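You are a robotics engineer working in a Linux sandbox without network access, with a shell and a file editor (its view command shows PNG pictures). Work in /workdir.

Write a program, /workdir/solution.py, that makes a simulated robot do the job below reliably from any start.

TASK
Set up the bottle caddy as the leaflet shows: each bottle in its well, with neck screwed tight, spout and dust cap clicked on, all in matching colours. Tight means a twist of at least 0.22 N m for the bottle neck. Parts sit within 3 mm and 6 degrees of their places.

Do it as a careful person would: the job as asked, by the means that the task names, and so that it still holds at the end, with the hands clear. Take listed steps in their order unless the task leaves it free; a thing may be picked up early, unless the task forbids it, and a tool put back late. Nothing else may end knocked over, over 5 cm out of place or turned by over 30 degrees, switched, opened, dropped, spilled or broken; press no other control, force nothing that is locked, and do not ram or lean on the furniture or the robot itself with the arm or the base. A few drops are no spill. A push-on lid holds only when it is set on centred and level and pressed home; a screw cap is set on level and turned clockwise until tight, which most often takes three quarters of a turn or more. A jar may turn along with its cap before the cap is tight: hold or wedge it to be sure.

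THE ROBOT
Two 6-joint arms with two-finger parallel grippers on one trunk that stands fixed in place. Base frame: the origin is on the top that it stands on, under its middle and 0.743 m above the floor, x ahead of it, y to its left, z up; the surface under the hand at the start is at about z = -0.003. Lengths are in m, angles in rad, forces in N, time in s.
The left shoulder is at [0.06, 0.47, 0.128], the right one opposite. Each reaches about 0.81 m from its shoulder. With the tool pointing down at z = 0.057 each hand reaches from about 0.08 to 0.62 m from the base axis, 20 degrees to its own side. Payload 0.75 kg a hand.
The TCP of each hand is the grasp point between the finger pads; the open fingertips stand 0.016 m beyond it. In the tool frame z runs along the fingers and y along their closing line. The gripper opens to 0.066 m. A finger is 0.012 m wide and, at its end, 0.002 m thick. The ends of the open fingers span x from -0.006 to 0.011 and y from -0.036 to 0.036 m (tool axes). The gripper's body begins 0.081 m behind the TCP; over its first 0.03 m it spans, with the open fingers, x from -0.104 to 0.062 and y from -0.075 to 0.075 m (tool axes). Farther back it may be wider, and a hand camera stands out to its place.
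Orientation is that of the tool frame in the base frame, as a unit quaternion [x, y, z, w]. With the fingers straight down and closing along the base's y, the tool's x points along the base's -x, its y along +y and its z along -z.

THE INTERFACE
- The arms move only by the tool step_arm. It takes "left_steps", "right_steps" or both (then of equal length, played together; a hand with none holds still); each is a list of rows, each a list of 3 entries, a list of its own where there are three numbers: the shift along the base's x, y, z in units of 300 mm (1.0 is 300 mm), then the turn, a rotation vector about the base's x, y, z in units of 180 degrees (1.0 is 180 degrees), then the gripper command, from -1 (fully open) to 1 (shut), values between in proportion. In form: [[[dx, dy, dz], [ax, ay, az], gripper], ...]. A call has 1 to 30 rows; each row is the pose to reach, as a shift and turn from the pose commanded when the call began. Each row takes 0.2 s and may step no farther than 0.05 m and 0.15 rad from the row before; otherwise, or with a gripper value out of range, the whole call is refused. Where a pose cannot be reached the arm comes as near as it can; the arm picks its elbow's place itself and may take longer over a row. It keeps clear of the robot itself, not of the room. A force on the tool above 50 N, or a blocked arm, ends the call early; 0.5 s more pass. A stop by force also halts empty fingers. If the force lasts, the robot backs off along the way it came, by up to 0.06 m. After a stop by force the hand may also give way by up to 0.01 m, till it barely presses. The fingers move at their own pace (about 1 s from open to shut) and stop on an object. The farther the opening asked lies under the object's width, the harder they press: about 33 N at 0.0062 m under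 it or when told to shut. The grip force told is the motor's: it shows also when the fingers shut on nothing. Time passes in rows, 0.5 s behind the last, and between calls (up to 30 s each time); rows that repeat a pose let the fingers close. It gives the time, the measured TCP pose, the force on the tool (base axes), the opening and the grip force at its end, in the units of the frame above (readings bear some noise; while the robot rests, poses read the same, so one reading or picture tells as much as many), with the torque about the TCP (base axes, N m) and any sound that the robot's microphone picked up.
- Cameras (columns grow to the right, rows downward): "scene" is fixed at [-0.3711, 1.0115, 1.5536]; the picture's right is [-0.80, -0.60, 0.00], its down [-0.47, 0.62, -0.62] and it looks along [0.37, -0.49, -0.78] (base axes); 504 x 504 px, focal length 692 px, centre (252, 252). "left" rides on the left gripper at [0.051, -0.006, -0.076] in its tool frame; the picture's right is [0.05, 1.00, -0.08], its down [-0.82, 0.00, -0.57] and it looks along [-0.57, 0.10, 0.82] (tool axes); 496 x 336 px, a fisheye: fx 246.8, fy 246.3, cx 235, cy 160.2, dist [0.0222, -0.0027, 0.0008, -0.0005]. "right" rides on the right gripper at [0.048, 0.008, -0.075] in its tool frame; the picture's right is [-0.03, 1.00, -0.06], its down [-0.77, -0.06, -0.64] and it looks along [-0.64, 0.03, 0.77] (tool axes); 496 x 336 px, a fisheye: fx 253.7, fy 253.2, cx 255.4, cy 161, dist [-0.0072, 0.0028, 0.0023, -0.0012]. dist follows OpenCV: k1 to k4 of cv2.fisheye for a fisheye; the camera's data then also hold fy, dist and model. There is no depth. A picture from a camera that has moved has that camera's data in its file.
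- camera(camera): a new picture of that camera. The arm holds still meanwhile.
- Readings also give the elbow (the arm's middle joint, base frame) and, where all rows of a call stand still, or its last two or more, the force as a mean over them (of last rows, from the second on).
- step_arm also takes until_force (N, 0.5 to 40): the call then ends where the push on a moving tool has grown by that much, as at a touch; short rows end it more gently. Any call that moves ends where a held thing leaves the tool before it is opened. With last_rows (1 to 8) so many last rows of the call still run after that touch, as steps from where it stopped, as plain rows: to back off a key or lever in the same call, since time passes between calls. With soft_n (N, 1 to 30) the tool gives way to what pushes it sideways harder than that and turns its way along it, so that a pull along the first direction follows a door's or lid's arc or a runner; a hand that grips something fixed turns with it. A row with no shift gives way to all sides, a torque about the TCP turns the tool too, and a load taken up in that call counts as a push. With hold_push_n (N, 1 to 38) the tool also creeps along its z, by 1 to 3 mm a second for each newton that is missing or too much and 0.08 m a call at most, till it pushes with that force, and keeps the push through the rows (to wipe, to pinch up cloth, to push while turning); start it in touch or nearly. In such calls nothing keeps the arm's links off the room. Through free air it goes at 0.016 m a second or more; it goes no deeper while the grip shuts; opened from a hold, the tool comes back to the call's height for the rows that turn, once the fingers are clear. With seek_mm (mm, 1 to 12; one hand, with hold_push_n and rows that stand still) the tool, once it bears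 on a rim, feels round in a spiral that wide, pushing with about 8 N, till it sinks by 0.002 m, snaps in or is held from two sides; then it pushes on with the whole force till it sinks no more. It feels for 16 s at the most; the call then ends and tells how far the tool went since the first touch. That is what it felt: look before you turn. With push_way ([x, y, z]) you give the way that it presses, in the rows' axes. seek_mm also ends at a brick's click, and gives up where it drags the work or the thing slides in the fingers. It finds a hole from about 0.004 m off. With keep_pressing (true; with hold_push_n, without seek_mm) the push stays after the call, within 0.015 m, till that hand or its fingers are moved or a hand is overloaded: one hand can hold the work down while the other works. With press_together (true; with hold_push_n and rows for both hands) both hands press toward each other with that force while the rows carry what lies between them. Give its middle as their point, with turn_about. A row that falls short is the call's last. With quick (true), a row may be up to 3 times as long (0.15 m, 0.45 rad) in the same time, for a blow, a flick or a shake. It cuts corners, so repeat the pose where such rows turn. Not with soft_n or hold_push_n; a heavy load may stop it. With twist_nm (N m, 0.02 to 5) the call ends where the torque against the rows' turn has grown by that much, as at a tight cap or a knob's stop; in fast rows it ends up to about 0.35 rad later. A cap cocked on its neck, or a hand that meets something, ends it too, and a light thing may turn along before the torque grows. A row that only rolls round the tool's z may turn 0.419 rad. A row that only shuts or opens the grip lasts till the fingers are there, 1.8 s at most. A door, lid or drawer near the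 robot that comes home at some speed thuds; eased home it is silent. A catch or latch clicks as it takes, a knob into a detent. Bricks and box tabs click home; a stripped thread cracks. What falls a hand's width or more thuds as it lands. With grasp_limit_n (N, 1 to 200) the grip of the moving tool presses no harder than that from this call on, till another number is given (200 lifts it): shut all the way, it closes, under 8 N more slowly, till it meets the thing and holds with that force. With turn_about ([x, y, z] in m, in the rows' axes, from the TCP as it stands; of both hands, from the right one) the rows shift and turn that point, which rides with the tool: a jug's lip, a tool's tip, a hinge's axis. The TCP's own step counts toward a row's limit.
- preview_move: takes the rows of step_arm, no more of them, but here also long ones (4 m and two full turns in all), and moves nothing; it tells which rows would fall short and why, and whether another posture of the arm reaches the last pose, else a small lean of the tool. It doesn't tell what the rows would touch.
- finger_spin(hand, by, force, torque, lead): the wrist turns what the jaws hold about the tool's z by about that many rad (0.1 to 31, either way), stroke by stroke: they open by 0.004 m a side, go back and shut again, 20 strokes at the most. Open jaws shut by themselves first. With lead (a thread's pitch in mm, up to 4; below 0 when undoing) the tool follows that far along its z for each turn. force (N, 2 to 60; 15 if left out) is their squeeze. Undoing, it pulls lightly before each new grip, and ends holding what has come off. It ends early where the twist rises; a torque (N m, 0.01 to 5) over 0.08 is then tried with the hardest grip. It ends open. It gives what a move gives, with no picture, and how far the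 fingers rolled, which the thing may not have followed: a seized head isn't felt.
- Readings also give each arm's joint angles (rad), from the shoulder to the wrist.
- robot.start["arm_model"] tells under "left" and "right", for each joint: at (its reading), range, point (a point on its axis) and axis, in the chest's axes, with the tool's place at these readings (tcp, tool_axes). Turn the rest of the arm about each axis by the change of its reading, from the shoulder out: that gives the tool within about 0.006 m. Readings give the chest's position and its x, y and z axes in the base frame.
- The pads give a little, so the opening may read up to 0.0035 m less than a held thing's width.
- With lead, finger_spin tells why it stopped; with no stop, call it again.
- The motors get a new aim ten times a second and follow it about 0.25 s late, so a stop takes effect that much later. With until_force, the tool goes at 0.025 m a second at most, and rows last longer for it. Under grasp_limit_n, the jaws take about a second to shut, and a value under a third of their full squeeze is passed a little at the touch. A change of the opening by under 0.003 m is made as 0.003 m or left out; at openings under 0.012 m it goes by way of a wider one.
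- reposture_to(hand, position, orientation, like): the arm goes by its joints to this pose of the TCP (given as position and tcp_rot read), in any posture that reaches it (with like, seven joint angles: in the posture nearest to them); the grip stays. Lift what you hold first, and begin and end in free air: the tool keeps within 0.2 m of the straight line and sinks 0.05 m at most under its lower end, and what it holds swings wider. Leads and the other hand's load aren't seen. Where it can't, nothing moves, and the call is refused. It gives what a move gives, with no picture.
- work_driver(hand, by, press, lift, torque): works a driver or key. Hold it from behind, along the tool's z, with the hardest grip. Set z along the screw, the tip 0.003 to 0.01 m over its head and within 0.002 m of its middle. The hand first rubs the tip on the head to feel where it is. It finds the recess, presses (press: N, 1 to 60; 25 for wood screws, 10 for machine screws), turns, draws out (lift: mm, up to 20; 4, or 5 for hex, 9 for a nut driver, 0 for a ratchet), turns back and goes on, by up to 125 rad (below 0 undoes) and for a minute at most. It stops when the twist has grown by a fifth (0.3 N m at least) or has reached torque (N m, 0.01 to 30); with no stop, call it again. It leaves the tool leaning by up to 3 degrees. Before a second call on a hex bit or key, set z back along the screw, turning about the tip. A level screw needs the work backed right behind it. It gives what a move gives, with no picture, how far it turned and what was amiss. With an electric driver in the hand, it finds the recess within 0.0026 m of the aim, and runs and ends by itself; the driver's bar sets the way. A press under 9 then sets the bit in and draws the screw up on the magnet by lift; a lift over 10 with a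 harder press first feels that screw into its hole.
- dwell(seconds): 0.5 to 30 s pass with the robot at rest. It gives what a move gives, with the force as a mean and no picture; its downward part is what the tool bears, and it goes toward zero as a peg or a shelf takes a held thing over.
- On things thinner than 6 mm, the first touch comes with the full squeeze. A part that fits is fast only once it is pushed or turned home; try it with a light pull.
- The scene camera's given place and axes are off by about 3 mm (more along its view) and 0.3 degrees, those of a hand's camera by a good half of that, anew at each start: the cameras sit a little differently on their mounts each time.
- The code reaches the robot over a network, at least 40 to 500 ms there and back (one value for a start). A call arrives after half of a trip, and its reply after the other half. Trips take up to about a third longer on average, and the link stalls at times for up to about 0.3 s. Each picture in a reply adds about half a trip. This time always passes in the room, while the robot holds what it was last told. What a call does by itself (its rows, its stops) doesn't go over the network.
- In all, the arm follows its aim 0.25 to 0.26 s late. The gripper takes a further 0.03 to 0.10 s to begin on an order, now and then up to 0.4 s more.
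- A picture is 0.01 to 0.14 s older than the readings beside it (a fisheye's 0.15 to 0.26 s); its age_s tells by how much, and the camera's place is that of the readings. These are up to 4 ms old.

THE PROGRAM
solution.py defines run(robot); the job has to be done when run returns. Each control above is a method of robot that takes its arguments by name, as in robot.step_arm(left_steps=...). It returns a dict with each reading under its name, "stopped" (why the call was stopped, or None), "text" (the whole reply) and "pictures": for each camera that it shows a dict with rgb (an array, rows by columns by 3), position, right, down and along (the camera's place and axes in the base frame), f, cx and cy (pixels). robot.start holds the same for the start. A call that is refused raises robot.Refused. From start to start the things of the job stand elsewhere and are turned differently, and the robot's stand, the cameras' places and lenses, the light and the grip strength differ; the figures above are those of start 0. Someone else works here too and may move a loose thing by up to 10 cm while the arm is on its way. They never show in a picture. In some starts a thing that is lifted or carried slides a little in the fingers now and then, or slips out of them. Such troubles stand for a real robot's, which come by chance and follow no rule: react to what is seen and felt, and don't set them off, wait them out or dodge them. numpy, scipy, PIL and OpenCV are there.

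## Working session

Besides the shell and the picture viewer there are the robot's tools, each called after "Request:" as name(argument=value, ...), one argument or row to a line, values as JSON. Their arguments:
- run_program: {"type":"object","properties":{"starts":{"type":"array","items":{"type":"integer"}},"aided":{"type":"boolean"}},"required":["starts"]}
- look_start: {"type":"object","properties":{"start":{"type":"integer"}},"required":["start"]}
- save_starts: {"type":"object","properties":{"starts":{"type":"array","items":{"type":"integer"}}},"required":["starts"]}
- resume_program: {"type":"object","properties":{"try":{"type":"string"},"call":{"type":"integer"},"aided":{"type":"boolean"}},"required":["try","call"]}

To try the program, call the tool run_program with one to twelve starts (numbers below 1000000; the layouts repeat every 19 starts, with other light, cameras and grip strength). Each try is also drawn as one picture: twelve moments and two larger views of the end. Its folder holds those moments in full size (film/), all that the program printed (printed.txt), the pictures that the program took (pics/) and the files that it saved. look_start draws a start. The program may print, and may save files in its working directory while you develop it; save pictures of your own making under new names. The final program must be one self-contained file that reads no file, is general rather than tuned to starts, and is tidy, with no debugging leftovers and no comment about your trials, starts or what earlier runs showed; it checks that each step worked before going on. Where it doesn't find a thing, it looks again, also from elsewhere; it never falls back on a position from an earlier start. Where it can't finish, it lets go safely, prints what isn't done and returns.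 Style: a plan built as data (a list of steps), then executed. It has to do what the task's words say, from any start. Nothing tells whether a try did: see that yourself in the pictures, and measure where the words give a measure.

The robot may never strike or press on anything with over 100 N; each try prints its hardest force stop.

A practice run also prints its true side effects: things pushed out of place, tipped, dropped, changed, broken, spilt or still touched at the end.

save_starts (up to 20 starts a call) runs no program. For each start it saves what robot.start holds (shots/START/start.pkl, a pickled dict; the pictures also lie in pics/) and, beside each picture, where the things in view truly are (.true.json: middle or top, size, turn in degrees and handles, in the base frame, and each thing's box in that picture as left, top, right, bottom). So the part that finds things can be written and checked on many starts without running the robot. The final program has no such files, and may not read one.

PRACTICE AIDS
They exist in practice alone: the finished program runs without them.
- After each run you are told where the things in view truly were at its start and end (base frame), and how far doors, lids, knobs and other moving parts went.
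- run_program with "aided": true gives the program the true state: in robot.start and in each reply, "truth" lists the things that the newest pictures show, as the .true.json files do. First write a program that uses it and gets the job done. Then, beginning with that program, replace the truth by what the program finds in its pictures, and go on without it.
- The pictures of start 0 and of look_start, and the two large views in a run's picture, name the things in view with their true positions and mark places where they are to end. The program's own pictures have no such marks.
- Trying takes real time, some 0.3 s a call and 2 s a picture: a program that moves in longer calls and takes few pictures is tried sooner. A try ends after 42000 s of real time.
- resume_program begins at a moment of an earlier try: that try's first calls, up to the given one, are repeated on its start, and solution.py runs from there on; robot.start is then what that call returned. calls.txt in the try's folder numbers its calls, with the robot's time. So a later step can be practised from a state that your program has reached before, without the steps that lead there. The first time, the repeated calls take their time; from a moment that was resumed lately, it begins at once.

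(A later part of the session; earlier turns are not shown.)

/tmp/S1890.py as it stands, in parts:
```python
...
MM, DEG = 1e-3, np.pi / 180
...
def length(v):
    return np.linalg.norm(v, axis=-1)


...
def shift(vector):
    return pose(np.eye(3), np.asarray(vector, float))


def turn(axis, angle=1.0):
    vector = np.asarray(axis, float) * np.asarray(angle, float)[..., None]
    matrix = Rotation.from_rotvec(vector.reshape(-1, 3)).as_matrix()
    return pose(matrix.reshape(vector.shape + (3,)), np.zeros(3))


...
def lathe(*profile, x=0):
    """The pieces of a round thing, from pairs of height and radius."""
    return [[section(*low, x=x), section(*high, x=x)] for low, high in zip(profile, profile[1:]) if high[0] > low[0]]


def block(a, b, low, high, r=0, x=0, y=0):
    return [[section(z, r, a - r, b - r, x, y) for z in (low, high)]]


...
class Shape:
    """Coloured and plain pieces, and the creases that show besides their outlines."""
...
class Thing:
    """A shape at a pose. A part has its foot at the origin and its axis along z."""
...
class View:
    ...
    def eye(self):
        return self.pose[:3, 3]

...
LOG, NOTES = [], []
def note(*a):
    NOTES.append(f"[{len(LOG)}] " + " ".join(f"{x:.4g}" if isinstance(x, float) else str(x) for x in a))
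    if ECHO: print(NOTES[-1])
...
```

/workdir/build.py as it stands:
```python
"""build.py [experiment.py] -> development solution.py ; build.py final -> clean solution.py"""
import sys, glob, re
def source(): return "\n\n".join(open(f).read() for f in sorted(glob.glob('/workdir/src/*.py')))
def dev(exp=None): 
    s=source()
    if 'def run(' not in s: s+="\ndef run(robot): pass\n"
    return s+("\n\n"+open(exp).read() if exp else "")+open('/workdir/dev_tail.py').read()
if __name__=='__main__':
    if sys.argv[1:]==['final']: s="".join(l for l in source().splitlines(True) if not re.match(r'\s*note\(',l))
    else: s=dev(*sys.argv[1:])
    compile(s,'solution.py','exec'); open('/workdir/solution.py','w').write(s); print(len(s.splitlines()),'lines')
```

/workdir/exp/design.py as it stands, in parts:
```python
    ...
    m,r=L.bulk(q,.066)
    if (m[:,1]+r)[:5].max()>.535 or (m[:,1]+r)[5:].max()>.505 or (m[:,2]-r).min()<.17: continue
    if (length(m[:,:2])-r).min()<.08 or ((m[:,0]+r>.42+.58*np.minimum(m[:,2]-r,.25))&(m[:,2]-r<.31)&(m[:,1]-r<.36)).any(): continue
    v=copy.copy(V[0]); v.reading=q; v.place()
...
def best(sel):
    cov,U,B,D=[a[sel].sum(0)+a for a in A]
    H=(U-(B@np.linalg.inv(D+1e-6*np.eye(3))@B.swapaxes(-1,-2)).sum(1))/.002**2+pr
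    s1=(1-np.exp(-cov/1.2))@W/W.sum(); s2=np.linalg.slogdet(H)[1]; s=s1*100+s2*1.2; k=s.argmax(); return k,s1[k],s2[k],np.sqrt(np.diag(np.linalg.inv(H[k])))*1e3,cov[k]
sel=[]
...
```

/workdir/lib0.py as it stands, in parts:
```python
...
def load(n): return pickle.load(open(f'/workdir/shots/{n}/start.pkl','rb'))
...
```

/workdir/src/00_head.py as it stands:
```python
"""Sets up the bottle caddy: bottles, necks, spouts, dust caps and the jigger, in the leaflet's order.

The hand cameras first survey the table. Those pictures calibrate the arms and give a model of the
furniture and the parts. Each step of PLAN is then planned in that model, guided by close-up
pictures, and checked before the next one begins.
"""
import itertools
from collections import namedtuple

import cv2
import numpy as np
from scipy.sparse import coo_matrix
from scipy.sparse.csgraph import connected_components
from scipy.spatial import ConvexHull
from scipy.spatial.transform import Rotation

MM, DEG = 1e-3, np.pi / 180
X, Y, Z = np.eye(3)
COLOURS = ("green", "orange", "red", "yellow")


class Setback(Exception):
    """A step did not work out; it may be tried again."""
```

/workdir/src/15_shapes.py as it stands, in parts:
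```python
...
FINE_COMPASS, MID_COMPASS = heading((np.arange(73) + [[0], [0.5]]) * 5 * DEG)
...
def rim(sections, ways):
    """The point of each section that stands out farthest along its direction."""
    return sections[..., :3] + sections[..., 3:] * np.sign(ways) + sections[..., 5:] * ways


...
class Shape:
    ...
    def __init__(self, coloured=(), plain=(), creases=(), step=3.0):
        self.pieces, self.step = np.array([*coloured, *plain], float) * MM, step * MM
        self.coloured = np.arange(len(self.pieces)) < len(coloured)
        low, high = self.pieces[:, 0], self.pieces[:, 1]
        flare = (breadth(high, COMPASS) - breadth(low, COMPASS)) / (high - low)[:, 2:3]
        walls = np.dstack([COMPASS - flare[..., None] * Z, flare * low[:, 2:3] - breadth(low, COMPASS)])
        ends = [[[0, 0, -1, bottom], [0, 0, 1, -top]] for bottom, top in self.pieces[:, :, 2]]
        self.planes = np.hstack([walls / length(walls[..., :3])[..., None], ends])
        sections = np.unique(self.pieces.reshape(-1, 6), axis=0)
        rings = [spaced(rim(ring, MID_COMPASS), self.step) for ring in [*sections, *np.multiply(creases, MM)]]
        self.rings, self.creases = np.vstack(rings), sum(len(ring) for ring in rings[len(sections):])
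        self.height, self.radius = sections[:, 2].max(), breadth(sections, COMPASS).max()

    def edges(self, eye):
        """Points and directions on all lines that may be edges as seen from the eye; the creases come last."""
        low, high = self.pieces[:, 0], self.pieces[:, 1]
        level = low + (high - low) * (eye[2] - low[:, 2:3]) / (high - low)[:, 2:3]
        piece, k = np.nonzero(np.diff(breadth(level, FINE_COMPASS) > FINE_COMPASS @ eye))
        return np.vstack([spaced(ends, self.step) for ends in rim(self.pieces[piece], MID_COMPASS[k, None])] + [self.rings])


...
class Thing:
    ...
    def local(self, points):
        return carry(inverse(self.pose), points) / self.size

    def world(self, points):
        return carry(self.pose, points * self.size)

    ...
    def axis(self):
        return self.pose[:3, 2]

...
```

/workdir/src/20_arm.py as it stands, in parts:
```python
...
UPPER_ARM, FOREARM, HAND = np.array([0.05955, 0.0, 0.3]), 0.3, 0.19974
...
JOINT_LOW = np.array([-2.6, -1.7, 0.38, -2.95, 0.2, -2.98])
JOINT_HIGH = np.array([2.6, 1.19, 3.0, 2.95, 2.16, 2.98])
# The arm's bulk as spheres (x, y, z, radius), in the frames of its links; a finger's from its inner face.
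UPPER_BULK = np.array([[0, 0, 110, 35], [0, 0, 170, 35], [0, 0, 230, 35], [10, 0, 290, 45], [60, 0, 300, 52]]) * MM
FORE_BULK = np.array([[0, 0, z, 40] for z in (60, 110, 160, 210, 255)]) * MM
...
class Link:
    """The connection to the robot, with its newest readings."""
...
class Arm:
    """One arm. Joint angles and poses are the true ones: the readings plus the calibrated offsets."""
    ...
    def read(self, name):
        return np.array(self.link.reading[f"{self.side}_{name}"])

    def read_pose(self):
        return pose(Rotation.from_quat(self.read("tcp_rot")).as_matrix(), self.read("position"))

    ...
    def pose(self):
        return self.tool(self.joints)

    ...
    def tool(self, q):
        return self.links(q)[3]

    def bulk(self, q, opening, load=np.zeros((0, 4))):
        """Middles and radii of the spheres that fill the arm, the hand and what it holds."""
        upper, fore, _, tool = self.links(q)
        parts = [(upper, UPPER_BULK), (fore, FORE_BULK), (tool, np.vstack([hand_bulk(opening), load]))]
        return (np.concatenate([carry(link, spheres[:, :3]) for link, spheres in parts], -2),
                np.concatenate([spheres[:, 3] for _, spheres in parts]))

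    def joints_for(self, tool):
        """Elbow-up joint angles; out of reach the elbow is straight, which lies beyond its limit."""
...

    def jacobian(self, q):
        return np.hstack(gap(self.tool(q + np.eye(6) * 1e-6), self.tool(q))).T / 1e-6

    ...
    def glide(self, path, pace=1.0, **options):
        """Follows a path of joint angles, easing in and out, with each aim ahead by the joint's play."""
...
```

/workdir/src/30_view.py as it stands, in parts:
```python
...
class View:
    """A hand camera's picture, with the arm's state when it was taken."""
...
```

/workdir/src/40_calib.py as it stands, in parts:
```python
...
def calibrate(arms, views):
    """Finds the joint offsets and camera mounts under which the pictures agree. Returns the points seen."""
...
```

```bash
cd /workdir && python3 - <<'E'
s=open('src/15_shapes.py').read()
s=s.replace("""        self.height, self.radius =""","""        self.slant = 1 / np.hypot(1, np.abs(flare).max(1))
        self.points = np.vstack([rim(ring, MID_COMPASS[4::9]) for ring in sections])
        self.height, self.radius =""")
s=s.replace('''    def edges(self, eye):''','''    def distance(self, points):
        low, high, z = self.pieces[:, 0], self.pieces[:, 1], points[:, 2:]
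        level = low + (high - low) * np.clip((z - low[:, 2]) / (high - low)[:, 2], 0, 1)[..., None]
        out = np.abs(points[:, None, :2] - level[..., :2]) - level[..., 3:5]
        aside = (length(out.clip(0)) + out.max(-1).clip(None, 0) - level[..., 5]) * self.slant
        over = np.maximum(low[:, 2] - z, z - high[:, 2])
        return (np.hypot(aside.clip(0), over.clip(0)) + np.maximum(aside, over).clip(None, 0)).min(1)

    def edges(self, eye):''')
s+='''

def clearance(points, radii, things, far=0.04):
    """The least gap between each set of spheres and the things; big spheres keep a margin of their own."""
    radii = np.broadcast_to(1.2 * radii, points.shape[:-1]).ravel()
    flat, gaps = points.reshape(-1, 3), np.full(len(radii), far)
    least, most = flat.T - radii - far, flat.T + radii + far
    for thing in things:
        corners = thing.world(thing.shape.points)
        near = np.flatnonzero(least[2] < corners[:, 2].max())
        for k in (1, 0):
            near = near[(least[k, near] < corners[:, k].max()) & (most[k, near] > corners[:, k].min())]
        if len(near):
            gaps[near] = np.minimum(gaps[near], thing.shape.distance(thing.local(flat[near])) * thing.size - radii[near])
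    return gaps.reshape(points.shape[:-1]).min(-1)
'''
open('src/15_shapes.py','w').write(s)
s=open('src/20_arm.py').read()
s=s.replace('''    def jacobian(''','''    def leeway(self, q):
        """How far, in rad, the joints are from their limits and the wrist from the waist's axis."""
        out = FOREARM * np.sin(q[..., 1] + q[..., 2]) + UPPER_ARM[2] * np.sin(q[..., 1]) + UPPER_ARM[0] * np.cos(q[..., 1])
        return np.minimum(np.minimum(q - JOINT_LOW, JOINT_HIGH - q).min(-1), 4 * (out - 0.1))

    def route(self, goal, room, margin=15 * MM):
        """A path of joint angles to the goal on which room(q) keeps the margin, or as much as its ends have."""
        ends, rng = np.array([self.joints, goal]), np.random.default_rng(0)
        cramped, lever = room(ends) - 2 * MM, np.array([0.5, 0.5, 0.4, 0.2, 0.2, 0.1])

        def passable(a, b):
            way = np.linspace(a, b, 3 + int(length((b - a) * lever) / 0.02))
            wanted = (cramped + 0.15 * (length((way[:, None] - ends) * lever) - 0.02).clip(0)).min(1)
            return (room(way) > np.minimum(margin, wanted)).all()

        if passable(*ends):
            return ends[1:]
        lifted = [self.joints_for(shift(Z * lift) @ self.tool(ends)) for lift in (0.04, 0.08, 0.13, 0.2)]
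        random = np.linspace(*ends, 240) + rng.normal([0, -0.15, -0.1, 0, 0, 0], 0.25, (240, 6)) * rng.uniform(0.4, 2, (240, 1))
        nodes = np.vstack([*lifted, random])
        nodes = np.vstack([ends, nodes[(self.leeway(nodes) > 0) & (room(nodes) > 1.5 * margin)]])
        cost, checked = length((nodes[:, None] - nodes) * lever) + 0.05, set()
        for _ in range(900):
            before = dijkstra(cost, indices=1, return_predecessors=True)[1]
            way = [0]
            while way[-1] not in (1, -9999):
                way.append(before[way[-1]])
            if way[-1] != 1:
                break
            for a, b in set(zip(way, way[1:])) - checked:
                if not passable(nodes[a], nodes[b]):
                    cost[a, b] = cost[b, a] = 0
                    cost[[a, b]] *= 1.01
                    break
                checked.add((a, b))
            else:
                return nodes[way[1:]]
        raise Setback(f"the {self.side} arm has no free way")

    def jacobian(''')
open('src/20_arm.py','w').write(s)
s=open('src/00_head.py').read()
s=s.replace("import connected_components","import connected_components, dijkstra")
open('src/00_head.py','w').write(s)
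s=open('exp/design.py').read()
s=s.replace("(m[:,2]-r).min()<.17","(m[:,2]-r).min()<.18").replace(">.42+.58",">.385+.58").replace("m[:,2]-r<.31","m[:,2]-r<.33").replace("(m[:,1]+r)[:5].max()>.535","(m[:,1]+r)[:5].max()>.525").replace(">.505",">.49").replace("k=s.argmax()","s[sel]=0; k=s.argmax()")
open('exp/design.py','w').write(s)
E
time ./py exp/design.py; sed -i 's/np.array(\[\[0, 0, 110, 35\], /np.array([/' src/20_arm.py
cat > /tmp/t.py <<'E'
from lib0 import *
for n in range(19):
    s=load(n); print(n,s['left_position'],s['right_position'],s['right_joint angles'][:2],np.round(s['left_tcp_rot'],1))
E
./py /tmp/t.py
```

```text
[0] calib 1438 549 1756 0.1944 
 [[-1.2   0.45 -0.34  3.52  2.1   0.11  2.19  0.31 -1.48 -0.1  -0.04 -0.05 -0.34 -0.65 -0.1 ]
 [ 0.51  0.06  0.19 -1.22  1.63 -1.57  0.67  0.92 -0.53 -0.05  0.11  0.06  0.34  0.65  0.1 ]]
(np.float64(0.928504309847897), np.float64(182.86881756451086), array([12.2139,  1.2039,  1.0591,  0.338 ,  0.8867,  5.2028,  0.2684,  0.1604,  0.2131,  0.5084,  2.895 ,  4.3274])) [0.  0.4 0.4 0.7 1.3 1.3 1.3 1.3 1.4 1.4 1.4 1.4 1.4 1.4 1.5 1.5 1.5 1.5 1.6 1.6 1.6 1.6 1.6 1.6 1.7 1.7 1.7 1.7 1.7 1.8] [3. 3. 3. 3. 3. 4.]
15.809914434122646 [(0.4, 0.27, 0.32, 80, 40), (0.4, 0.26, 0.32, 80, 20), (0.33, 0.38, 0.28, 110, -20), (0.12, 0.07, 0.29, 0, 10), (0.15, 0.11, 0.3, 0, -20), (0.18, 0.08, 0.24, 10, -20), (0.49, 0.15, 0.24, 0, -20), (0.14, 0.19, 0.28, -150, 40), (0.23, 0.15, 0.32, -150, 40), (0.48, 0.08, 0.28, -170, 40), (0.48, 0.18, 0.27, -140, 40), (0.48, 0.32, 0.29, -180, 40), (0.45, 0.46, 0.31, -90, 30), (0.43, 0.1, 0.24, -70, -30), (0.39, 0.36, 0.26, -40, -10)]
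0 [0.3878, 0.626, 0.2053] [0.2751, -0.2228, 0.3132] [0.855, -0.058] [-0.  1. -0. -0.]
1 [0.3964, 0.4696, 0.2814] [0.3106, -0.3186, 0.287] [0.543, -0.195] [ 0.  1.  0. -0.]
2 [0.3468, 0.0578, 0.2107] [0.3474, -0.2301, 0.239] [0.695, 0.061] [ 0.  1.  0. -0.]
3 [0.3949, 0.4694, 0.2029] [0.2872, -0.3044, 0.3258] [0.63, -0.199] [ 0.  1.  0. -0.]
4 [0.288, -0.0014, 0.2159] [0.308, -0.2827, 0.2978] [0.646, -0.129] [ 0.  1.  0. -0.]
5 [0.3491, 0.0494, 0.2155] [0.3846, -0.2846, 0.2163] [0.52, 0.059] [ 0.  1.  0. -0.]
6 [0.2886, 0.0026, 0.2144] [0.3744, -0.3944, 0.2833] [0.237, -0.094] [ 0.  1.  0. -0.]
7 [0.3946, 0.4692, 0.2025] [0.2791, -0.3602, 0.3075] [0.464, -0.337] [ 0.  1.  0. -0.]
8 [0.2882, 0.0088, 0.2082] [0.3012, -0.3669, 0.2954] [0.405, -0.29] [ 0.  1.  0. -0.]
9 [0.2874, 0.012, 0.23] [0.3115, -0.3148, 0.2496] [0.555, -0.199] [ 0.  1.  0. -0.]
10 [0.3263, 0.1333, 0.2104] [0.3954, -0.4696, 0.2078] [0.003, -0.068] [ 0.  1.  0. -0.]
11 [0.3407, 0.0925, 0.2412] [0.3463, -0.2333, 0.2555] [0.691, 0.054] [ 0.  1.  0. -0.]
12 [0.3508, 0.0319, 0.213] [0.3069, -0.1746, 0.2901] [0.876, 0.126] [ 0.  1.  0. -0.]
13 [0.3491, 0.0425, 0.2085] [0.3287, -0.3328, 0.2946] [0.471, -0.162] [ 0.  1.  0. -0.]
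14 [0.3405, 0.0879, 0.2113] [0.284, -0.2107, 0.3023] [0.859, -0.016] [ 0.  1.  0. -0.]
15 [0.3478, 0.0548, 0.2114] [0.2702, -0.2286, 0.3151] [0.855, -0.08] [ 0.  1.  0. -0.]
16 [0.2888, -0.0085, 0.2134] [0.3454, -0.436, 0.2918] [0.119, -0.211] [ 0.  1.  0. -0.]
17 [0.3416, 0.0824, 0.2135] [0.3382, -0.245, 0.2752] [0.681, 0.017] [ 0.  1.  0. -0.]
18 [0.2873, 0.0212, 0.2174] [0.3216, -0.2667, 0.2923] [0.661, -0.065] [ 0.  1.  0. -0.]
real	0m29.900s
user	0m28.290s
sys	0m1.823s
```

```bash
cd /workdir && cat > src/60_hands.py <<'E'
# ---------------------------------------------------------------- moving and looking

# Hand poses for the left arm, mirrored for the right one: x, y, z, yaw and pitch in degrees.
HOME = (0.36, 0.40, 0.28, 0, 0)
SURVEY = [(0.43, 0.27, 0.31, 70, 40), (0.38, 0.26, 0.31, 85, 20), (0.33, 0.38, 0.28, 110, -20), (0.12, 0.07, 0.29, 0, 10),
          (0.15, 0.11, 0.30, 0, -20), (0.18, 0.08, 0.24, 10, -20), (0.48, 0.15, 0.25, 0, -20), (0.14, 0.19, 0.28, -150, 40),
          (0.23, 0.15, 0.32, -150, 40), (0.48, 0.08, 0.28, -170, 40), (0.48, 0.18, 0.27, -140, 40),
          (0.48, 0.32, 0.29, -180, 40), (0.45, 0.46, 0.31, -90, 30), (0.43, 0.10, 0.24, -70, -30), (0.39, 0.36, 0.26, -40, -10)]


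def fixture(kind, pieces, place=np.eye(4), **options):
    return Thing(kind, kind, place, shape=Shape(pieces, **options))


class Hands:
    """Both arms, and the model of the room that they move in."""

    def __init__(self, robot):
        self.link = Link(robot)
        self.arms = [Arm(self.link, "left"), Arm(self.link, "right")]
        self.views = []
        self.things = [fixture("table", block(900, 900, -100, 140)), fixture("wall", block(900, 100, 0, 900, y=-650)),
                       fixture("counter", block(900, 100, 0, 170, y=750)),
                       fixture("leaflet", block(10, 330, 0, 340), shift([0.43, 0.03, 0]) @ turn(Y, 30 * DEG)),
                       fixture("pole", lathe((0, 60), (110, 60), (110, 25), (900, 25)))]

    def stance(self, arm, x, y, z, yaw, pitch):
        return arm.joints_for(shift([x, y * arm.sign, z]) @ turn(Z, yaw * arm.sign * DEG) @ turn(Y, np.pi + pitch * DEG))

    def travel(self, arm, goal):
        path = arm.route(goal, lambda q: clearance(*arm.bulk(q, arm.width), self.things))
        arm.glide(path)
        note("travel", len(path), ((arm.joints - goal) * 1e3).round(1), (arm.sag * 1e3).round(1))

    def look(self, arm):
        self.views.append(View(arm, self.link("camera", camera=arm.side)["pictures"][arm.side]))
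        return self.views[-1]

    def survey(self):
        for arm in self.arms[::-1]:
            self.travel(arm, self.stance(arm, *HOME))
        for arm in self.arms:
            for stance in SURVEY + [HOME]:
                self.travel(arm, self.stance(arm, *stance))
                self.look(arm)
        return calibrate(self.arms, self.views)
E
cat > exp/e5.py <<'E'
def experiment(robot):
    Hands(robot).survey()
E
cat >> dv.py <<'E'
class Fake:
    "kinematic stand-in"
    class Refused(Exception): pass
    def __init__(s,n): s.start=load(n); s.r=dict(s.start); l=Link(s); s.a={k:Arm(l,k) for k in('left','right')}; l.reading=s.r; s.rows=0
    def step_arm(s,**kw):
        for k,a in s.a.items():
            if k+'_steps' in kw:
                m,w,g=kw[k+'_steps'][-1]; s.rows+=len(kw[k+'_steps']); T=a.read_pose(); T=pose(turn(w,np.pi)[:3,:3]@T[:3,:3],T[:3,3]+np.array(m)*.3)
                s.r[k+'_position']=T[:3,3]; s.r[k+'_tcp_rot']=Rotation.from_matrix(T[:3,:3]).as_quat(); s.r[k+'_joint angles']=np.insert(a.joints_for(T)*[-a.sign,1,1,-a.sign,1,-a.sign],2,0)
        return {**s.r,'stopped':None}
    def camera(s,camera): return {'pictures':s.start['pictures']}
E
cat > /tmp/t.py <<'E'
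from dv import *
S.calibrate=lambda *a:0; S.ECHO=False
for n in (0,4,12,10):
    S.NOTES.clear(); f=Fake(n); t=time.time(); Hands(f).survey(); print(n,[x.split()[2] for x in S.NOTES],f.rows,time.time()-t)
E
./py /tmp/t.py; python3 build.py exp/e5.py
```

```text
0 ['2', '1', '1', '1', '1', '1', '1', '1', '1', '1', '1', '1', '1', '1', '1', '1', '1', '1', '1', '1', '1', '1', '1', '1', '1', '1', '1', '1', '1', '1', '1', '1', '1', '1'] 455 0.09935998916625977
4 ['2', '1', '1', '1', '1', '1', '1', '1', '1', '1', '1', '1', '1', '1', '1', '1', '1', '1', '1', '1', '1', '1', '1', '1', '1', '1', '1', '1', '1', '1', '1', '1', '1', '1'] 459 0.09536147117614746
12 ['1', '1', '1', '1', '1', '1', '1', '1', '1', '1', '1', '1', '1', '1', '1', '1', '1', '1', '1', '1', '1', '1', '1', '1', '1', '1', '1', '1', '1', '1', '1', '1', '1', '1'] 459 0.09049153327941895
10 ['1', '1', '1', '1', '1', '1', '1', '1', '1', '1', '1', '1', '1', '1', '1', '1', '1', '1', '1', '1', '1', '1', '1', '1', '1', '1', '1', '1', '1', '1', '1', '1', '1', '1'] 453 0.09036827087402344
721 lines
```

Request:
run_program(
  starts=[0,1,2,3,4,5,6,7,8,9],
  aided=true,
)

```text
start 0: the program ran to its end; ended at 114 s after 68 calls; force stops 0; side effects: none; picture: runs/007_start0/film.png
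truly, at the start (base frame, m): lime bottle middle [0.436, 0.065, 0.051], turned 85.0 degrees; orange bottle middle [0.33, 0.37, 0.051], turned -161.0 degrees; hibiscus bottle middle [0.445, 0.364, 0.051], turned -136.0 degrees; agave bottle middle [0.391, 0.244, 0.051], turned -57.0 degrees; copper jigger middle [0.186, -0.244, 0.04], turned 82.0 degrees; bottle neck middle [0.235, -0.508, 0.02], turned 48.0 degrees; pour spout middle [0.509, -0.292, 0.009], turned -11.0 degrees; dust cap middle [0.348, 0.467, 0.004], turned 94.0 degrees; bottle neck middle [0.222, -0.303, 0.02], turned -142.0 degrees; pour spout middle [0.395, -0.142, 0.009], turned 1.0 degrees; dust cap middle [0.16, 0.051, 0.004], turned -116.0 degrees; bottle neck middle [0.423, -0.019, 0.02], turned 168.0 degrees; pour spout middle [0.301, -0.305, 0.009], turned -14.0 degrees; dust cap middle [0.508, 0.472, 0.004], turned 119.0 degrees; bottle neck middle [0.172, -0.09, 0.02], turned -154.0 degrees; dust cap middle [0.406, 0.486, 0.004], turned -166.0 degrees
truly, at the end (base frame, m): lime bottle middle [0.436, 0.065, 0.051], turned 85.0 degrees; orange bottle middle [0.33, 0.37, 0.051], turned -161.0 degrees; hibiscus bottle middle [0.445, 0.364, 0.051], turned -136.0 degrees; agave bottle middle [0.391, 0.244, 0.051], turned -57.0 degrees; copper jigger middle [0.186, -0.244, 0.04], turned 82.0 degrees; bottle neck middle [0.235, -0.508, 0.02], turned 48.0 degrees; pour spout middle [0.509, -0.292, 0.009], turned -11.0 degrees; dust cap middle [0.348, 0.467, 0.004], turned 94.0 degrees; bottle neck middle [0.222, -0.303, 0.02], turned -142.0 degrees; pour spout middle [0.395, -0.142, 0.009], turned 1.0 degrees; dust cap middle [0.16, 0.051, 0.004], turned -116.0 degrees; bottle neck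 middle [0.423, -0.019, 0.02], turned 168.0 degrees; pour spout middle [0.301, -0.305, 0.009], turned -14.0 degrees; dust cap middle [0.508, 0.472, 0.004], turned 119.0 degrees; bottle neck middle [0.172, -0.09, 0.02], turned -154.0 degrees; pour spout middle [0.439, -0.491, 0.009], turned -19.0 degrees

start 1: the program ran to its end; ended at 144 s after 68 calls; force stops 0; side effects: none; picture: runs/007_start1/film.png
truly, at the start (base frame, m): lime bottle middle [0.463, 0.365, 0.047], turned -28.0 degrees; orange bottle middle [0.27, 0.185, 0.047], turned -76.0 degrees; hibiscus bottle middle [0.46, 0.147, 0.047], turned -166.0 degrees; agave bottle middle [0.409, 0.063, 0.047], turned 81.0 degrees; copper jigger middle [0.177, 0.031, 0.037], turned -11.0 degrees; bottle neck middle [0.54, -0.392, 0.019], turned 142.0 degrees; pour spout middle [0.337, -0.531, 0.008], turned 174.0 degrees; dust cap middle [0.184, 0.293, 0.004], turned 9.0 degrees; bottle neck middle [0.186, -0.434, 0.019], turned 110.0 degrees; pour spout middle [0.431, -0.183, 0.008], turned 9.0 degrees; dust cap middle [0.534, 0.453, 0.004], turned 165.0 degrees; bottle neck middle [0.137, -0.089, 0.019], turned 19.0 degrees; pour spout middle [0.292, -0.483, 0.008], turned 24.0 degrees; dust cap middle [0.596, 0.358, 0.004], turned 75.0 degrees; bottle neck middle [0.187, -0.202, 0.019], turned -73.0 degrees; pour spout middle [0.379, -0.338, 0.021], turned 162.0 degrees
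truly, at the end (base frame, m): lime bottle middle [0.463, 0.365, 0.047], turned -28.0 degrees; orange bottle middle [0.27, 0.185, 0.047], turned -76.0 degrees; hibiscus bottle middle [0.46, 0.147, 0.047], turned -166.0 degrees; agave bottle middle [0.409, 0.063, 0.047], turned 81.0 degrees; copper jigger middle [0.177, 0.031, 0.037], turned -11.0 degrees; bottle neck middle [0.54, -0.392, 0.019], turned 142.0 degrees; pour spout middle [0.337, -0.531, 0.008], turned 174.0 degrees; dust cap middle [0.184, 0.293, 0.004], turned 9.0 degrees; bottle neck middle [0.186, -0.434, 0.019], turned 110.0 degrees; pour spout middle [0.431, -0.183, 0.008], turned 9.0 degrees; dust cap middle [0.534, 0.453, 0.004], turned 165.0 degrees; bottle neck middle [0.137, -0.089, 0.019], turned 19.0 degrees; pour spout middle [0.292, -0.483, 0.008], turned 24.0 degrees; dust cap middle [0.596, 0.358, 0.004], turned 75.0 degrees; bottle neck middle [0.187, -0.202, 0.019], turned -73.0 degrees; pour spout middle [0.379, -0.338, 0.021], turned 162.0 degrees

start 2: the program ran to its end; ended at 115 s after 68 calls; force stops 0; side effects: none; picture: runs/007_start2/film.png
truly, at the start (base frame, m): lime bottle middle [0.346, 0.528, 0.047], turned 127.0 degrees; orange bottle middle [0.168, 0.19, 0.047], turned 132.0 degrees; hibiscus bottle middle [0.612, 0.303, 0.047], turned 74.0 degrees; agave bottle middle [0.396, -0.061, 0.047], turned 58.0 degrees; copper jigger middle [0.439, 0.324, 0.037], turned -149.0 degrees; bottle neck middle [0.317, -0.44, 0.016], turned 60.0 degrees; pour spout middle [0.399, -0.178, 0.005], turned -127.0 degrees; dust cap middle [0.248, 0.481, 0.0], turned -131.0 degrees; bottle neck middle [0.09, 0.025, 0.016], turned -98.0 degrees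; pour spout middle [0.175, -0.18, 0.005], turned 133.0 degrees; dust cap middle [0.215, 0.251, 0.015], turned -173.0 degrees; bottle neck middle [0.459, -0.484, 0.016], turned 177.0 degrees; pour spout middle [0.486, -0.301, 0.005], turned -29.0 degrees; dust cap middle [0.281, 0.266, 0.0], turned 39.0 degrees; bottle neck middle [0.221, -0.296, 0.016], turned 32.0 degrees; pour spout middle [0.512, -0.382, 0.005], turned -75.0 degrees
truly, at the end (base frame, m): lime bottle middle [0.346, 0.528, 0.047], turned 127.0 degrees; orange bottle middle [0.168, 0.19, 0.047], turned 132.0 degrees; hibiscus bottle middle [0.612, 0.303, 0.047], turned 74.0 degrees; agave bottle middle [0.396, -0.061, 0.047], turned 58.0 degrees; copper jigger middle [0.439, 0.324, 0.037], turned -149.0 degrees; bottle neck middle [0.317, -0.44, 0.016], turned 60.0 degrees; pour spout middle [0.399, -0.178, 0.005], turned -127.0 degrees; dust cap middle [0.248, 0.481, 0.0], turned -131.0 degrees; bottle neck middle [0.09, 0.025, 0.016], turned -98.0 degrees; pour spout middle [0.175, -0.18, 0.005], turned 133.0 degrees; dust cap middle [0.215, 0.251, 0.015], turned -173.0 degrees; bottle neck middle [0.459, -0.484, 0.016], turned 177.0 degrees; pour spout middle [0.486, -0.301, 0.005], turned -29.0 degrees; dust cap middle [0.281, 0.266, 0.0], turned 39.0 degrees; bottle neck middle [0.221, -0.296, 0.016], turned 32.0 degrees; pour spout middle [0.512, -0.382, 0.005], turned -75.0 degrees

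start 3: the program ran to its end; ended at 122 s after 68 calls; force stops 0; side effects: none; picture: runs/007_start3/film.png
truly, at the start (base frame, m): lime bottle middle [0.419, -0.154, 0.046], turned -87.0 degrees; orange bottle middle [0.369, 0.056, 0.046], turned 171.0 degrees; hibiscus bottle middle [0.558, 0.251, 0.046], turned 107.0 degrees; agave bottle middle [0.405, 0.168, 0.046], turned 0.0 degrees; copper jigger middle [0.33, 0.275, 0.036], turned -166.0 degrees; bottle neck middle [0.461, -0.314, 0.015], turned 109.0 degrees; pour spout middle [0.222, -0.521, 0.004], turned -54.0 degrees; dust cap middle [0.084, 0.153, 0.013], turned 72.0 degrees; bottle neck middle [0.247, -0.432, 0.015], turned -91.0 degrees; pour spout middle [0.257, -0.345, 0.004], turned -69.0 degrees; dust cap middle [0.255, 0.329, -0.001], turned 107.0 degrees; bottle neck middle [0.175, -0.307, 0.015], turned 60.0 degrees; pour spout middle [0.334, -0.474, 0.018], turned 148.0 degrees; dust cap middle [0.209, 0.354, -0.001], turned 170.0 degrees; bottle neck middle [0.022, -0.26, 0.015], turned 126.0 degrees; pour spout middle [0.404, -0.065, 0.004], turned -131.0 degrees
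truly, at the end (base frame, m): lime bottle middle [0.419, -0.154, 0.046], turned -87.0 degrees; orange bottle middle [0.369, 0.056, 0.046], turned 171.0 degrees; hibiscus bottle middle [0.558, 0.251, 0.046], turned 107.0 degrees; agave bottle middle [0.405, 0.168, 0.046], turned 0.0 degrees; copper jigger middle [0.33, 0.275, 0.036], turned -166.0 degrees; bottle neck middle [0.461, -0.314, 0.015], turned 109.0 degrees; pour spout middle [0.222, -0.521, 0.004], turned -54.0 degrees; dust cap middle [0.084, 0.153, 0.013], turned 72.0 degrees; bottle neck middle [0.247, -0.432, 0.015], turned -91.0 degrees; pour spout middle [0.257, -0.345, 0.004], turned -69.0 degrees; dust cap middle [0.255, 0.329, -0.001], turned 107.0 degrees; bottle neck middle [0.175, -0.307, 0.015], turned 60.0 degrees; pour spout middle [0.334, -0.474, 0.018], turned 148.0 degrees; dust cap middle [0.209, 0.354, -0.001], turned 170.0 degrees; bottle neck middle [0.022, -0.26, 0.015], turned 126.0 degrees; pour spout middle [0.404, -0.065, 0.004], turned -131.0 degrees

start 4: the program ran to its end; ended at 120 s after 68 calls; force stops 0; side effects: none; picture: runs/007_start4/film.png
truly, at the start (base frame, m): lime bottle middle [0.549, 0.468, 0.054], turned 155.0 degrees; orange bottle middle [0.447, 0.275, 0.054], turned 54.0 degrees; hibiscus bottle middle [0.589, 0.264, 0.054], turned -151.0 degrees; agave bottle middle [0.419, -0.002, 0.054], turned -9.0 degrees; copper jigger middle [0.182, -0.057, 0.043], turned 99.0 degrees; bottle neck middle [0.527, -0.433, 0.022], turned -64.0 degrees; pour spout middle [0.228, -0.474, 0.009], turned 11.0 degrees; dust cap middle [0.17, 0.253, 0.005], turned 85.0 degrees; bottle neck middle [0.275, -0.58, 0.022], turned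 -72.0 degrees; pour spout middle [0.31, -0.477, 0.01], turned -15.0 degrees; dust cap middle [0.303, 0.212, 0.005], turned 75.0 degrees; bottle neck middle [0.558, -0.301, 0.022], turned -5.0 degrees; pour spout middle [0.323, -0.296, 0.01], turned 157.0 degrees; dust cap middle [0.538, 0.324, 0.005], turned 110.0 degrees; bottle neck middle [0.078, -0.284, 0.022], turned 168.0 degrees; pour spout middle [0.082, -0.218, 0.01], turned 177.0 degrees
truly, at the end (base frame, m): lime bottle middle [0.549, 0.468, 0.054], turned 155.0 degrees; orange bottle middle [0.447, 0.275, 0.054], turned 54.0 degrees; hibiscus bottle middle [0.589, 0.264, 0.054], turned -151.0 degrees; agave bottle middle [0.419, -0.002, 0.054], turned -9.0 degrees; copper jigger middle [0.182, -0.057, 0.043], turned 99.0 degrees; bottle neck middle [0.527, -0.433, 0.022], turned -64.0 degrees; pour spout middle [0.228, -0.474, 0.009], turned 11.0 degrees; dust cap middle [0.17, 0.253, 0.005], turned 85.0 degrees; bottle neck middle [0.275, -0.58, 0.022], turned -72.0 degrees; pour spout middle [0.31, -0.477, 0.01], turned -15.0 degrees; dust cap middle [0.303, 0.212, 0.005], turned 75.0 degrees; bottle neck middle [0.558, -0.301, 0.022], turned -5.0 degrees; pour spout middle [0.323, -0.296, 0.01], turned 157.0 degrees; dust cap middle [0.538, 0.324, 0.005], turned 110.0 degrees; bottle neck middle [0.078, -0.284, 0.022], turned 168.0 degrees; pour spout middle [0.082, -0.218, 0.01], turned 177.0 degrees

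start 5: the program ran to its end; ended at 116 s after 68 calls; force stops 0; side effects: none; picture: runs/007_start5/film.png
truly, at the start (base frame, m): lime bottle middle [0.119, 0.331, 0.049], turned -111.0 degrees; orange bottle middle [0.337, 0.284, 0.049], turned 173.0 degrees; hibiscus bottle middle [0.344, -0.366, 0.049], turned -41.0 degrees; agave bottle middle [0.352, 0.453, 0.049], turned 154.0 degrees; copper jigger middle [0.461, 0.402, 0.039], turned 38.0 degrees; bottle neck middle [0.413, -0.16, 0.02], turned -30.0 degrees; pour spout middle [0.349, -0.3, 0.009], turned 100.0 degrees; dust cap middle [0.24, 0.227, 0.005], turned 144.0 degrees; bottle neck middle [0.213, -0.451, 0.02], turned -4.0 degrees; pour spout middle [0.555, -0.258, 0.009], turned -41.0 degrees; dust cap middle [0.329, 0.372, 0.005], turned 77.0 degrees; bottle neck middle [0.561, -0.466, 0.02], turned -75.0 degrees; pour spout middle [0.351, -0.464, 0.009], turned -64.0 degrees; dust cap middle [0.438, 0.216, 0.005], turned 131.0 degrees; bottle neck middle [0.172, -0.083, 0.02], turned 40.0 degrees; pour spout middle [0.25, -0.268, 0.009], turned 2.0 degrees
truly, at the end (base frame, m): lime bottle middle [0.119, 0.331, 0.049], turned -111.0 degrees; orange bottle middle [0.337, 0.284, 0.049], turned 173.0 degrees; hibiscus bottle middle [0.344, -0.366, 0.049], turned -41.0 degrees; agave bottle middle [0.352, 0.453, 0.049], turned 154.0 degrees; copper jigger middle [0.461, 0.402, 0.039], turned 38.0 degrees; bottle neck middle [0.413, -0.16, 0.02], turned -30.0 degrees; pour spout middle [0.349, -0.3, 0.009], turned 100.0 degrees; dust cap middle [0.24, 0.227, 0.005], turned 144.0 degrees; bottle neck middle [0.213, -0.451, 0.02], turned -4.0 degrees;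 pour spout middle [0.555, -0.258, 0.009], turned -41.0 degrees; dust cap middle [0.329, 0.372, 0.005], turned 77.0 degrees; bottle neck middle [0.561, -0.466, 0.02], turned -75.0 degrees; pour spout middle [0.351, -0.464, 0.009], turned -64.0 degrees; dust cap middle [0.438, 0.216, 0.005], turned 131.0 degrees; bottle neck middle [0.172, -0.083, 0.02], turned 40.0 degrees; pour spout middle [0.25, -0.268, 0.009], turned 2.0 degrees

start 6: the program ran to its end; ended at 115 s after 68 calls; force stops 0; side effects: none; picture: runs/007_start6/film.png
truly, at the start (base frame, m): lime bottle middle [0.364, 0.411, 0.048], turned -93.0 degrees; orange bottle middle [0.407, -0.06, 0.048], turned -1.0 degrees; hibiscus bottle middle [0.595, 0.303, 0.048], turned -165.0 degrees; agave bottle middle [0.437, 0.124, 0.048], turned 127.0 degrees; copper jigger middle [0.188, 0.26, 0.039], turned -2.0 degrees; bottle neck middle [0.238, 0.075, 0.019], turned -148.0 degrees; pour spout middle [0.472, -0.477, 0.009], turned 34.0 degrees; dust cap middle [0.39, 0.334, 0.005], turned -152.0 degrees; bottle neck middle [0.118, -0.349, 0.019], turned 171.0 degrees; pour spout middle [0.376, -0.457, 0.009], turned -72.0 degrees; dust cap middle [0.293, 0.218, 0.018], turned -155.0 degrees; bottle neck middle [0.094, -0.231, 0.019], turned 101.0 degrees; pour spout middle [0.252, -0.301, 0.009], turned -116.0 degrees; dust cap middle [0.463, 0.417, 0.005], turned 33.0 degrees; bottle neck middle [0.16, -0.079, 0.019], turned 16.0 degrees; pour spout middle [0.513, -0.343, 0.009], turned -60.0 degrees
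truly, at the end (base frame, m): lime bottle middle [0.364, 0.411, 0.048], turned -93.0 degrees; orange bottle middle [0.407, -0.06, 0.048], turned -1.0 degrees; hibiscus bottle middle [0.595, 0.303, 0.048], turned -165.0 degrees; agave bottle middle [0.437, 0.124, 0.048], turned 127.0 degrees; copper jigger middle [0.188, 0.26, 0.039], turned -2.0 degrees; bottle neck middle [0.238, 0.075, 0.019], turned -148.0 degrees; pour spout middle [0.472, -0.477, 0.009], turned 34.0 degrees; dust cap middle [0.39, 0.334, 0.005], turned -152.0 degrees; bottle neck middle [0.118, -0.349, 0.019], turned 171.0 degrees; pour spout middle [0.376, -0.457, 0.009], turned -72.0 degrees; dust cap middle [0.293, 0.218, 0.018], turned -155.0 degrees; bottle neck middle [0.094, -0.231, 0.019], turned 101.0 degrees; pour spout middle [0.252, -0.301, 0.009], turned -116.0 degrees; dust cap middle [0.463, 0.417, 0.005], turned 33.0 degrees; bottle neck middle [0.16, -0.079, 0.019], turned 16.0 degrees; pour spout middle [0.513, -0.343, 0.009], turned -60.0 degrees

start 7: the program ran to its end; ended at 126 s after 68 calls; force stops 0; side effects: none; picture: runs/007_start7/film.png
truly, at the start (base frame, m): lime bottle middle [0.513, 0.413, 0.055], turned 174.0 degrees; orange bottle middle [0.44, 0.028, 0.055], turned -134.0 degrees; hibiscus bottle middle [0.401, 0.335, 0.055], turned 18.0 degrees; agave bottle middle [0.339, -0.333, 0.055], turned -91.0 degrees; copper jigger middle [0.059, 0.212, 0.044], turned 147.0 degrees; bottle neck middle [0.13, 0.046, 0.023], turned -70.0 degrees; pour spout middle [0.329, -0.426, 0.011], turned 19.0 degrees; dust cap middle [0.37, 0.506, 0.006], turned 179.0 degrees; bottle neck middle [0.183, -0.336, 0.023], turned -167.0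 degrees; pour spout middle [0.386, -0.21, 0.011], turned -56.0 degrees; dust cap middle [0.229, 0.221, 0.006], turned 119.0 degrees; bottle neck middle [0.198, -0.102, 0.023], turned 137.0 degrees; pour spout middle [0.263, -0.419, 0.011], turned -142.0 degrees; dust cap middle [0.308, 0.401, 0.006], turned 53.0 degrees; bottle neck middle [0.565, -0.28, 0.023], turned 58.0 degrees; pour spout middle [0.271, -0.318, 0.011], turned -2.0 degrees
truly, at the end (base frame, m): lime bottle middle [0.513, 0.413, 0.055], turned 174.0 degrees; orange bottle middle [0.44, 0.028, 0.055], turned -134.0 degrees; hibiscus bottle middle [0.401, 0.335, 0.055], turned 18.0 degrees; agave bottle middle [0.339, -0.333, 0.055], turned -91.0 degrees; copper jigger middle [0.059, 0.212, 0.044], turned 147.0 degrees; bottle neck middle [0.13, 0.046, 0.023], turned -70.0 degrees; pour spout middle [0.329, -0.426, 0.011], turned 19.0 degrees; dust cap middle [0.37, 0.506, 0.006], turned 179.0 degrees; bottle neck middle [0.183, -0.336, 0.023], turned -167.0 degrees; pour spout middle [0.386, -0.21, 0.011], turned -56.0 degrees; dust cap middle [0.229, 0.221, 0.006], turned 119.0 degrees; bottle neck middle [0.198, -0.102, 0.023], turned 137.0 degrees; pour spout middle [0.263, -0.419, 0.011], turned -142.0 degrees; dust cap middle [0.308, 0.401, 0.006], turned 53.0 degrees; bottle neck middle [0.565, -0.28, 0.023], turned 58.0 degrees; pour spout middle [0.271, -0.318, 0.011], turned -2.0 degrees

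start 8: the program ran to its end; ended at 118 s after 68 calls; force stops 0; side effects: none; picture: runs/007_start8/film.png
truly, at the start (base frame, m): lime bottle middle [0.47, 0.2, 0.043], turned 28.0 degrees; orange bottle middle [0.422, 0.431, 0.043], turned 33.0 degrees; hibiscus bottle middle [0.436, -0.133, 0.043], turned 142.0 degrees; agave bottle middle [0.204, 0.336, 0.043], turned -172.0 degrees; copper jigger middle [0.484, 0.333, 0.033], turned -66.0 degrees; bottle neck middle [0.334, -0.52, 0.014], turned 163.0 degrees; pour spout middle [0.189, -0.301, 0.003], turned -165.0 degrees; dust cap middle [0.436, 0.039, -0.001], turned 150.0 degrees; bottle neck middle [0.337, -0.371, 0.014], turned 142.0 degrees; pour spout middle [0.245, -0.491, 0.003], turned -93.0 degrees; dust cap middle [0.2, 0.194, -0.001], turned 105.0 degrees; bottle neck middle [0.148, -0.045, 0.014], turned -89.0 degrees; pour spout middle [0.189, -0.403, 0.003], turned -27.0 degrees; dust cap middle [0.404, 0.219, -0.001], turned 163.0 degrees; bottle neck middle [0.554, -0.354, 0.014], turned -157.0 degrees; pour spout middle [0.54, -0.27, 0.003], turned 150.0 degrees
truly, at the end (base frame, m): lime bottle middle [0.47, 0.2, 0.043], turned 28.0 degrees; orange bottle middle [0.422, 0.431, 0.043], turned 33.0 degrees; hibiscus bottle middle [0.436, -0.133, 0.043], turned 142.0 degrees; agave bottle middle [0.204, 0.336, 0.043], turned -172.0 degrees; copper jigger middle [0.484, 0.333, 0.033], turned -66.0 degrees; bottle neck middle [0.334, -0.52, 0.014], turned 163.0 degrees; pour spout middle [0.189, -0.301, 0.003], turned -165.0 degrees; dust cap middle [0.436, 0.039, -0.001], turned 150.0 degrees; bottle neck middle [0.337, -0.371, 0.014], turned 142.0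 degrees; pour spout middle [0.245, -0.491, 0.003], turned -93.0 degrees; dust cap middle [0.2, 0.194, -0.001], turned 105.0 degrees; bottle neck middle [0.148, -0.045, 0.014], turned -89.0 degrees; pour spout middle [0.189, -0.403, 0.003], turned -27.0 degrees; dust cap middle [0.404, 0.219, -0.001], turned 163.0 degrees; bottle neck middle [0.554, -0.354, 0.014], turned -157.0 degrees; pour spout middle [0.54, -0.27, 0.003], turned 150.0 degrees

start 9: the program ran to its end; ended at 114 s after 68 calls; force stops 0; side effects: none; picture: runs/007_start9/film.png
truly, at the start (base frame, m): lime bottle middle [0.112, -0.014, 0.046], turned 100.0 degrees; orange bottle middle [0.368, 0.261, 0.046], turned 118.0 degrees; hibiscus bottle middle [0.342, 0.464, 0.046], turned -1.0 degrees; agave bottle middle [0.459, 0.43, 0.046], turned 14.0 degrees; copper jigger middle [0.456, -0.034, 0.035], turned 3.0 degrees; bottle neck middle [0.05, -0.322, 0.015], turned 45.0 degrees; pour spout middle [0.483, -0.427, 0.003], turned -95.0 degrees; dust cap middle [0.227, 0.019, -0.001], turned 173.0 degrees; bottle neck middle [0.154, -0.156, 0.015], turned -94.0 degrees; pour spout middle [0.498, -0.255, 0.003], turned -62.0 degrees; dust cap middle [0.596, 0.313, -0.001], turned 52.0 degrees; bottle neck middle [0.166, -0.268, 0.015], turned -97.0 degrees; pour spout middle [0.457, -0.495, 0.003], turned -94.0 degrees; dust cap middle [0.494, 0.159, -0.001], turned -22.0 degrees; bottle neck middle [0.203, -0.535, 0.015], turned -67.0 degrees; pour spout middle [0.495, -0.314, 0.003], turned -14.0 degrees
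truly, at the end (base frame, m): lime bottle middle [0.112, -0.014, 0.046], turned 100.0 degrees; orange bottle middle [0.368, 0.261, 0.046], turned 118.0 degrees; hibiscus bottle middle [0.342, 0.464, 0.046], turned -1.0 degrees; agave bottle middle [0.459, 0.43, 0.046], turned 14.0 degrees; copper jigger middle [0.456, -0.034, 0.035], turned 3.0 degrees; bottle neck middle [0.05, -0.322, 0.015], turned 45.0 degrees; pour spout middle [0.483, -0.427, 0.003], turned -95.0 degrees; dust cap middle [0.227, 0.019, -0.001], turned 173.0 degrees; bottle neck middle [0.154, -0.156, 0.015], turned -94.0 degrees; pour spout middle [0.498, -0.255, 0.003], turned -62.0 degrees; dust cap middle [0.596, 0.313, -0.001], turned 52.0 degrees; bottle neck middle [0.166, -0.268, 0.015], turned -97.0 degrees; pour spout middle [0.457, -0.495, 0.003], turned -94.0 degrees; dust cap middle [0.494, 0.159, -0.001], turned -22.0 degrees; bottle neck middle [0.203, -0.535, 0.015], turned -67.0 degrees; pour spout middle [0.495, -0.314, 0.003], turned -14.0 degrees
```

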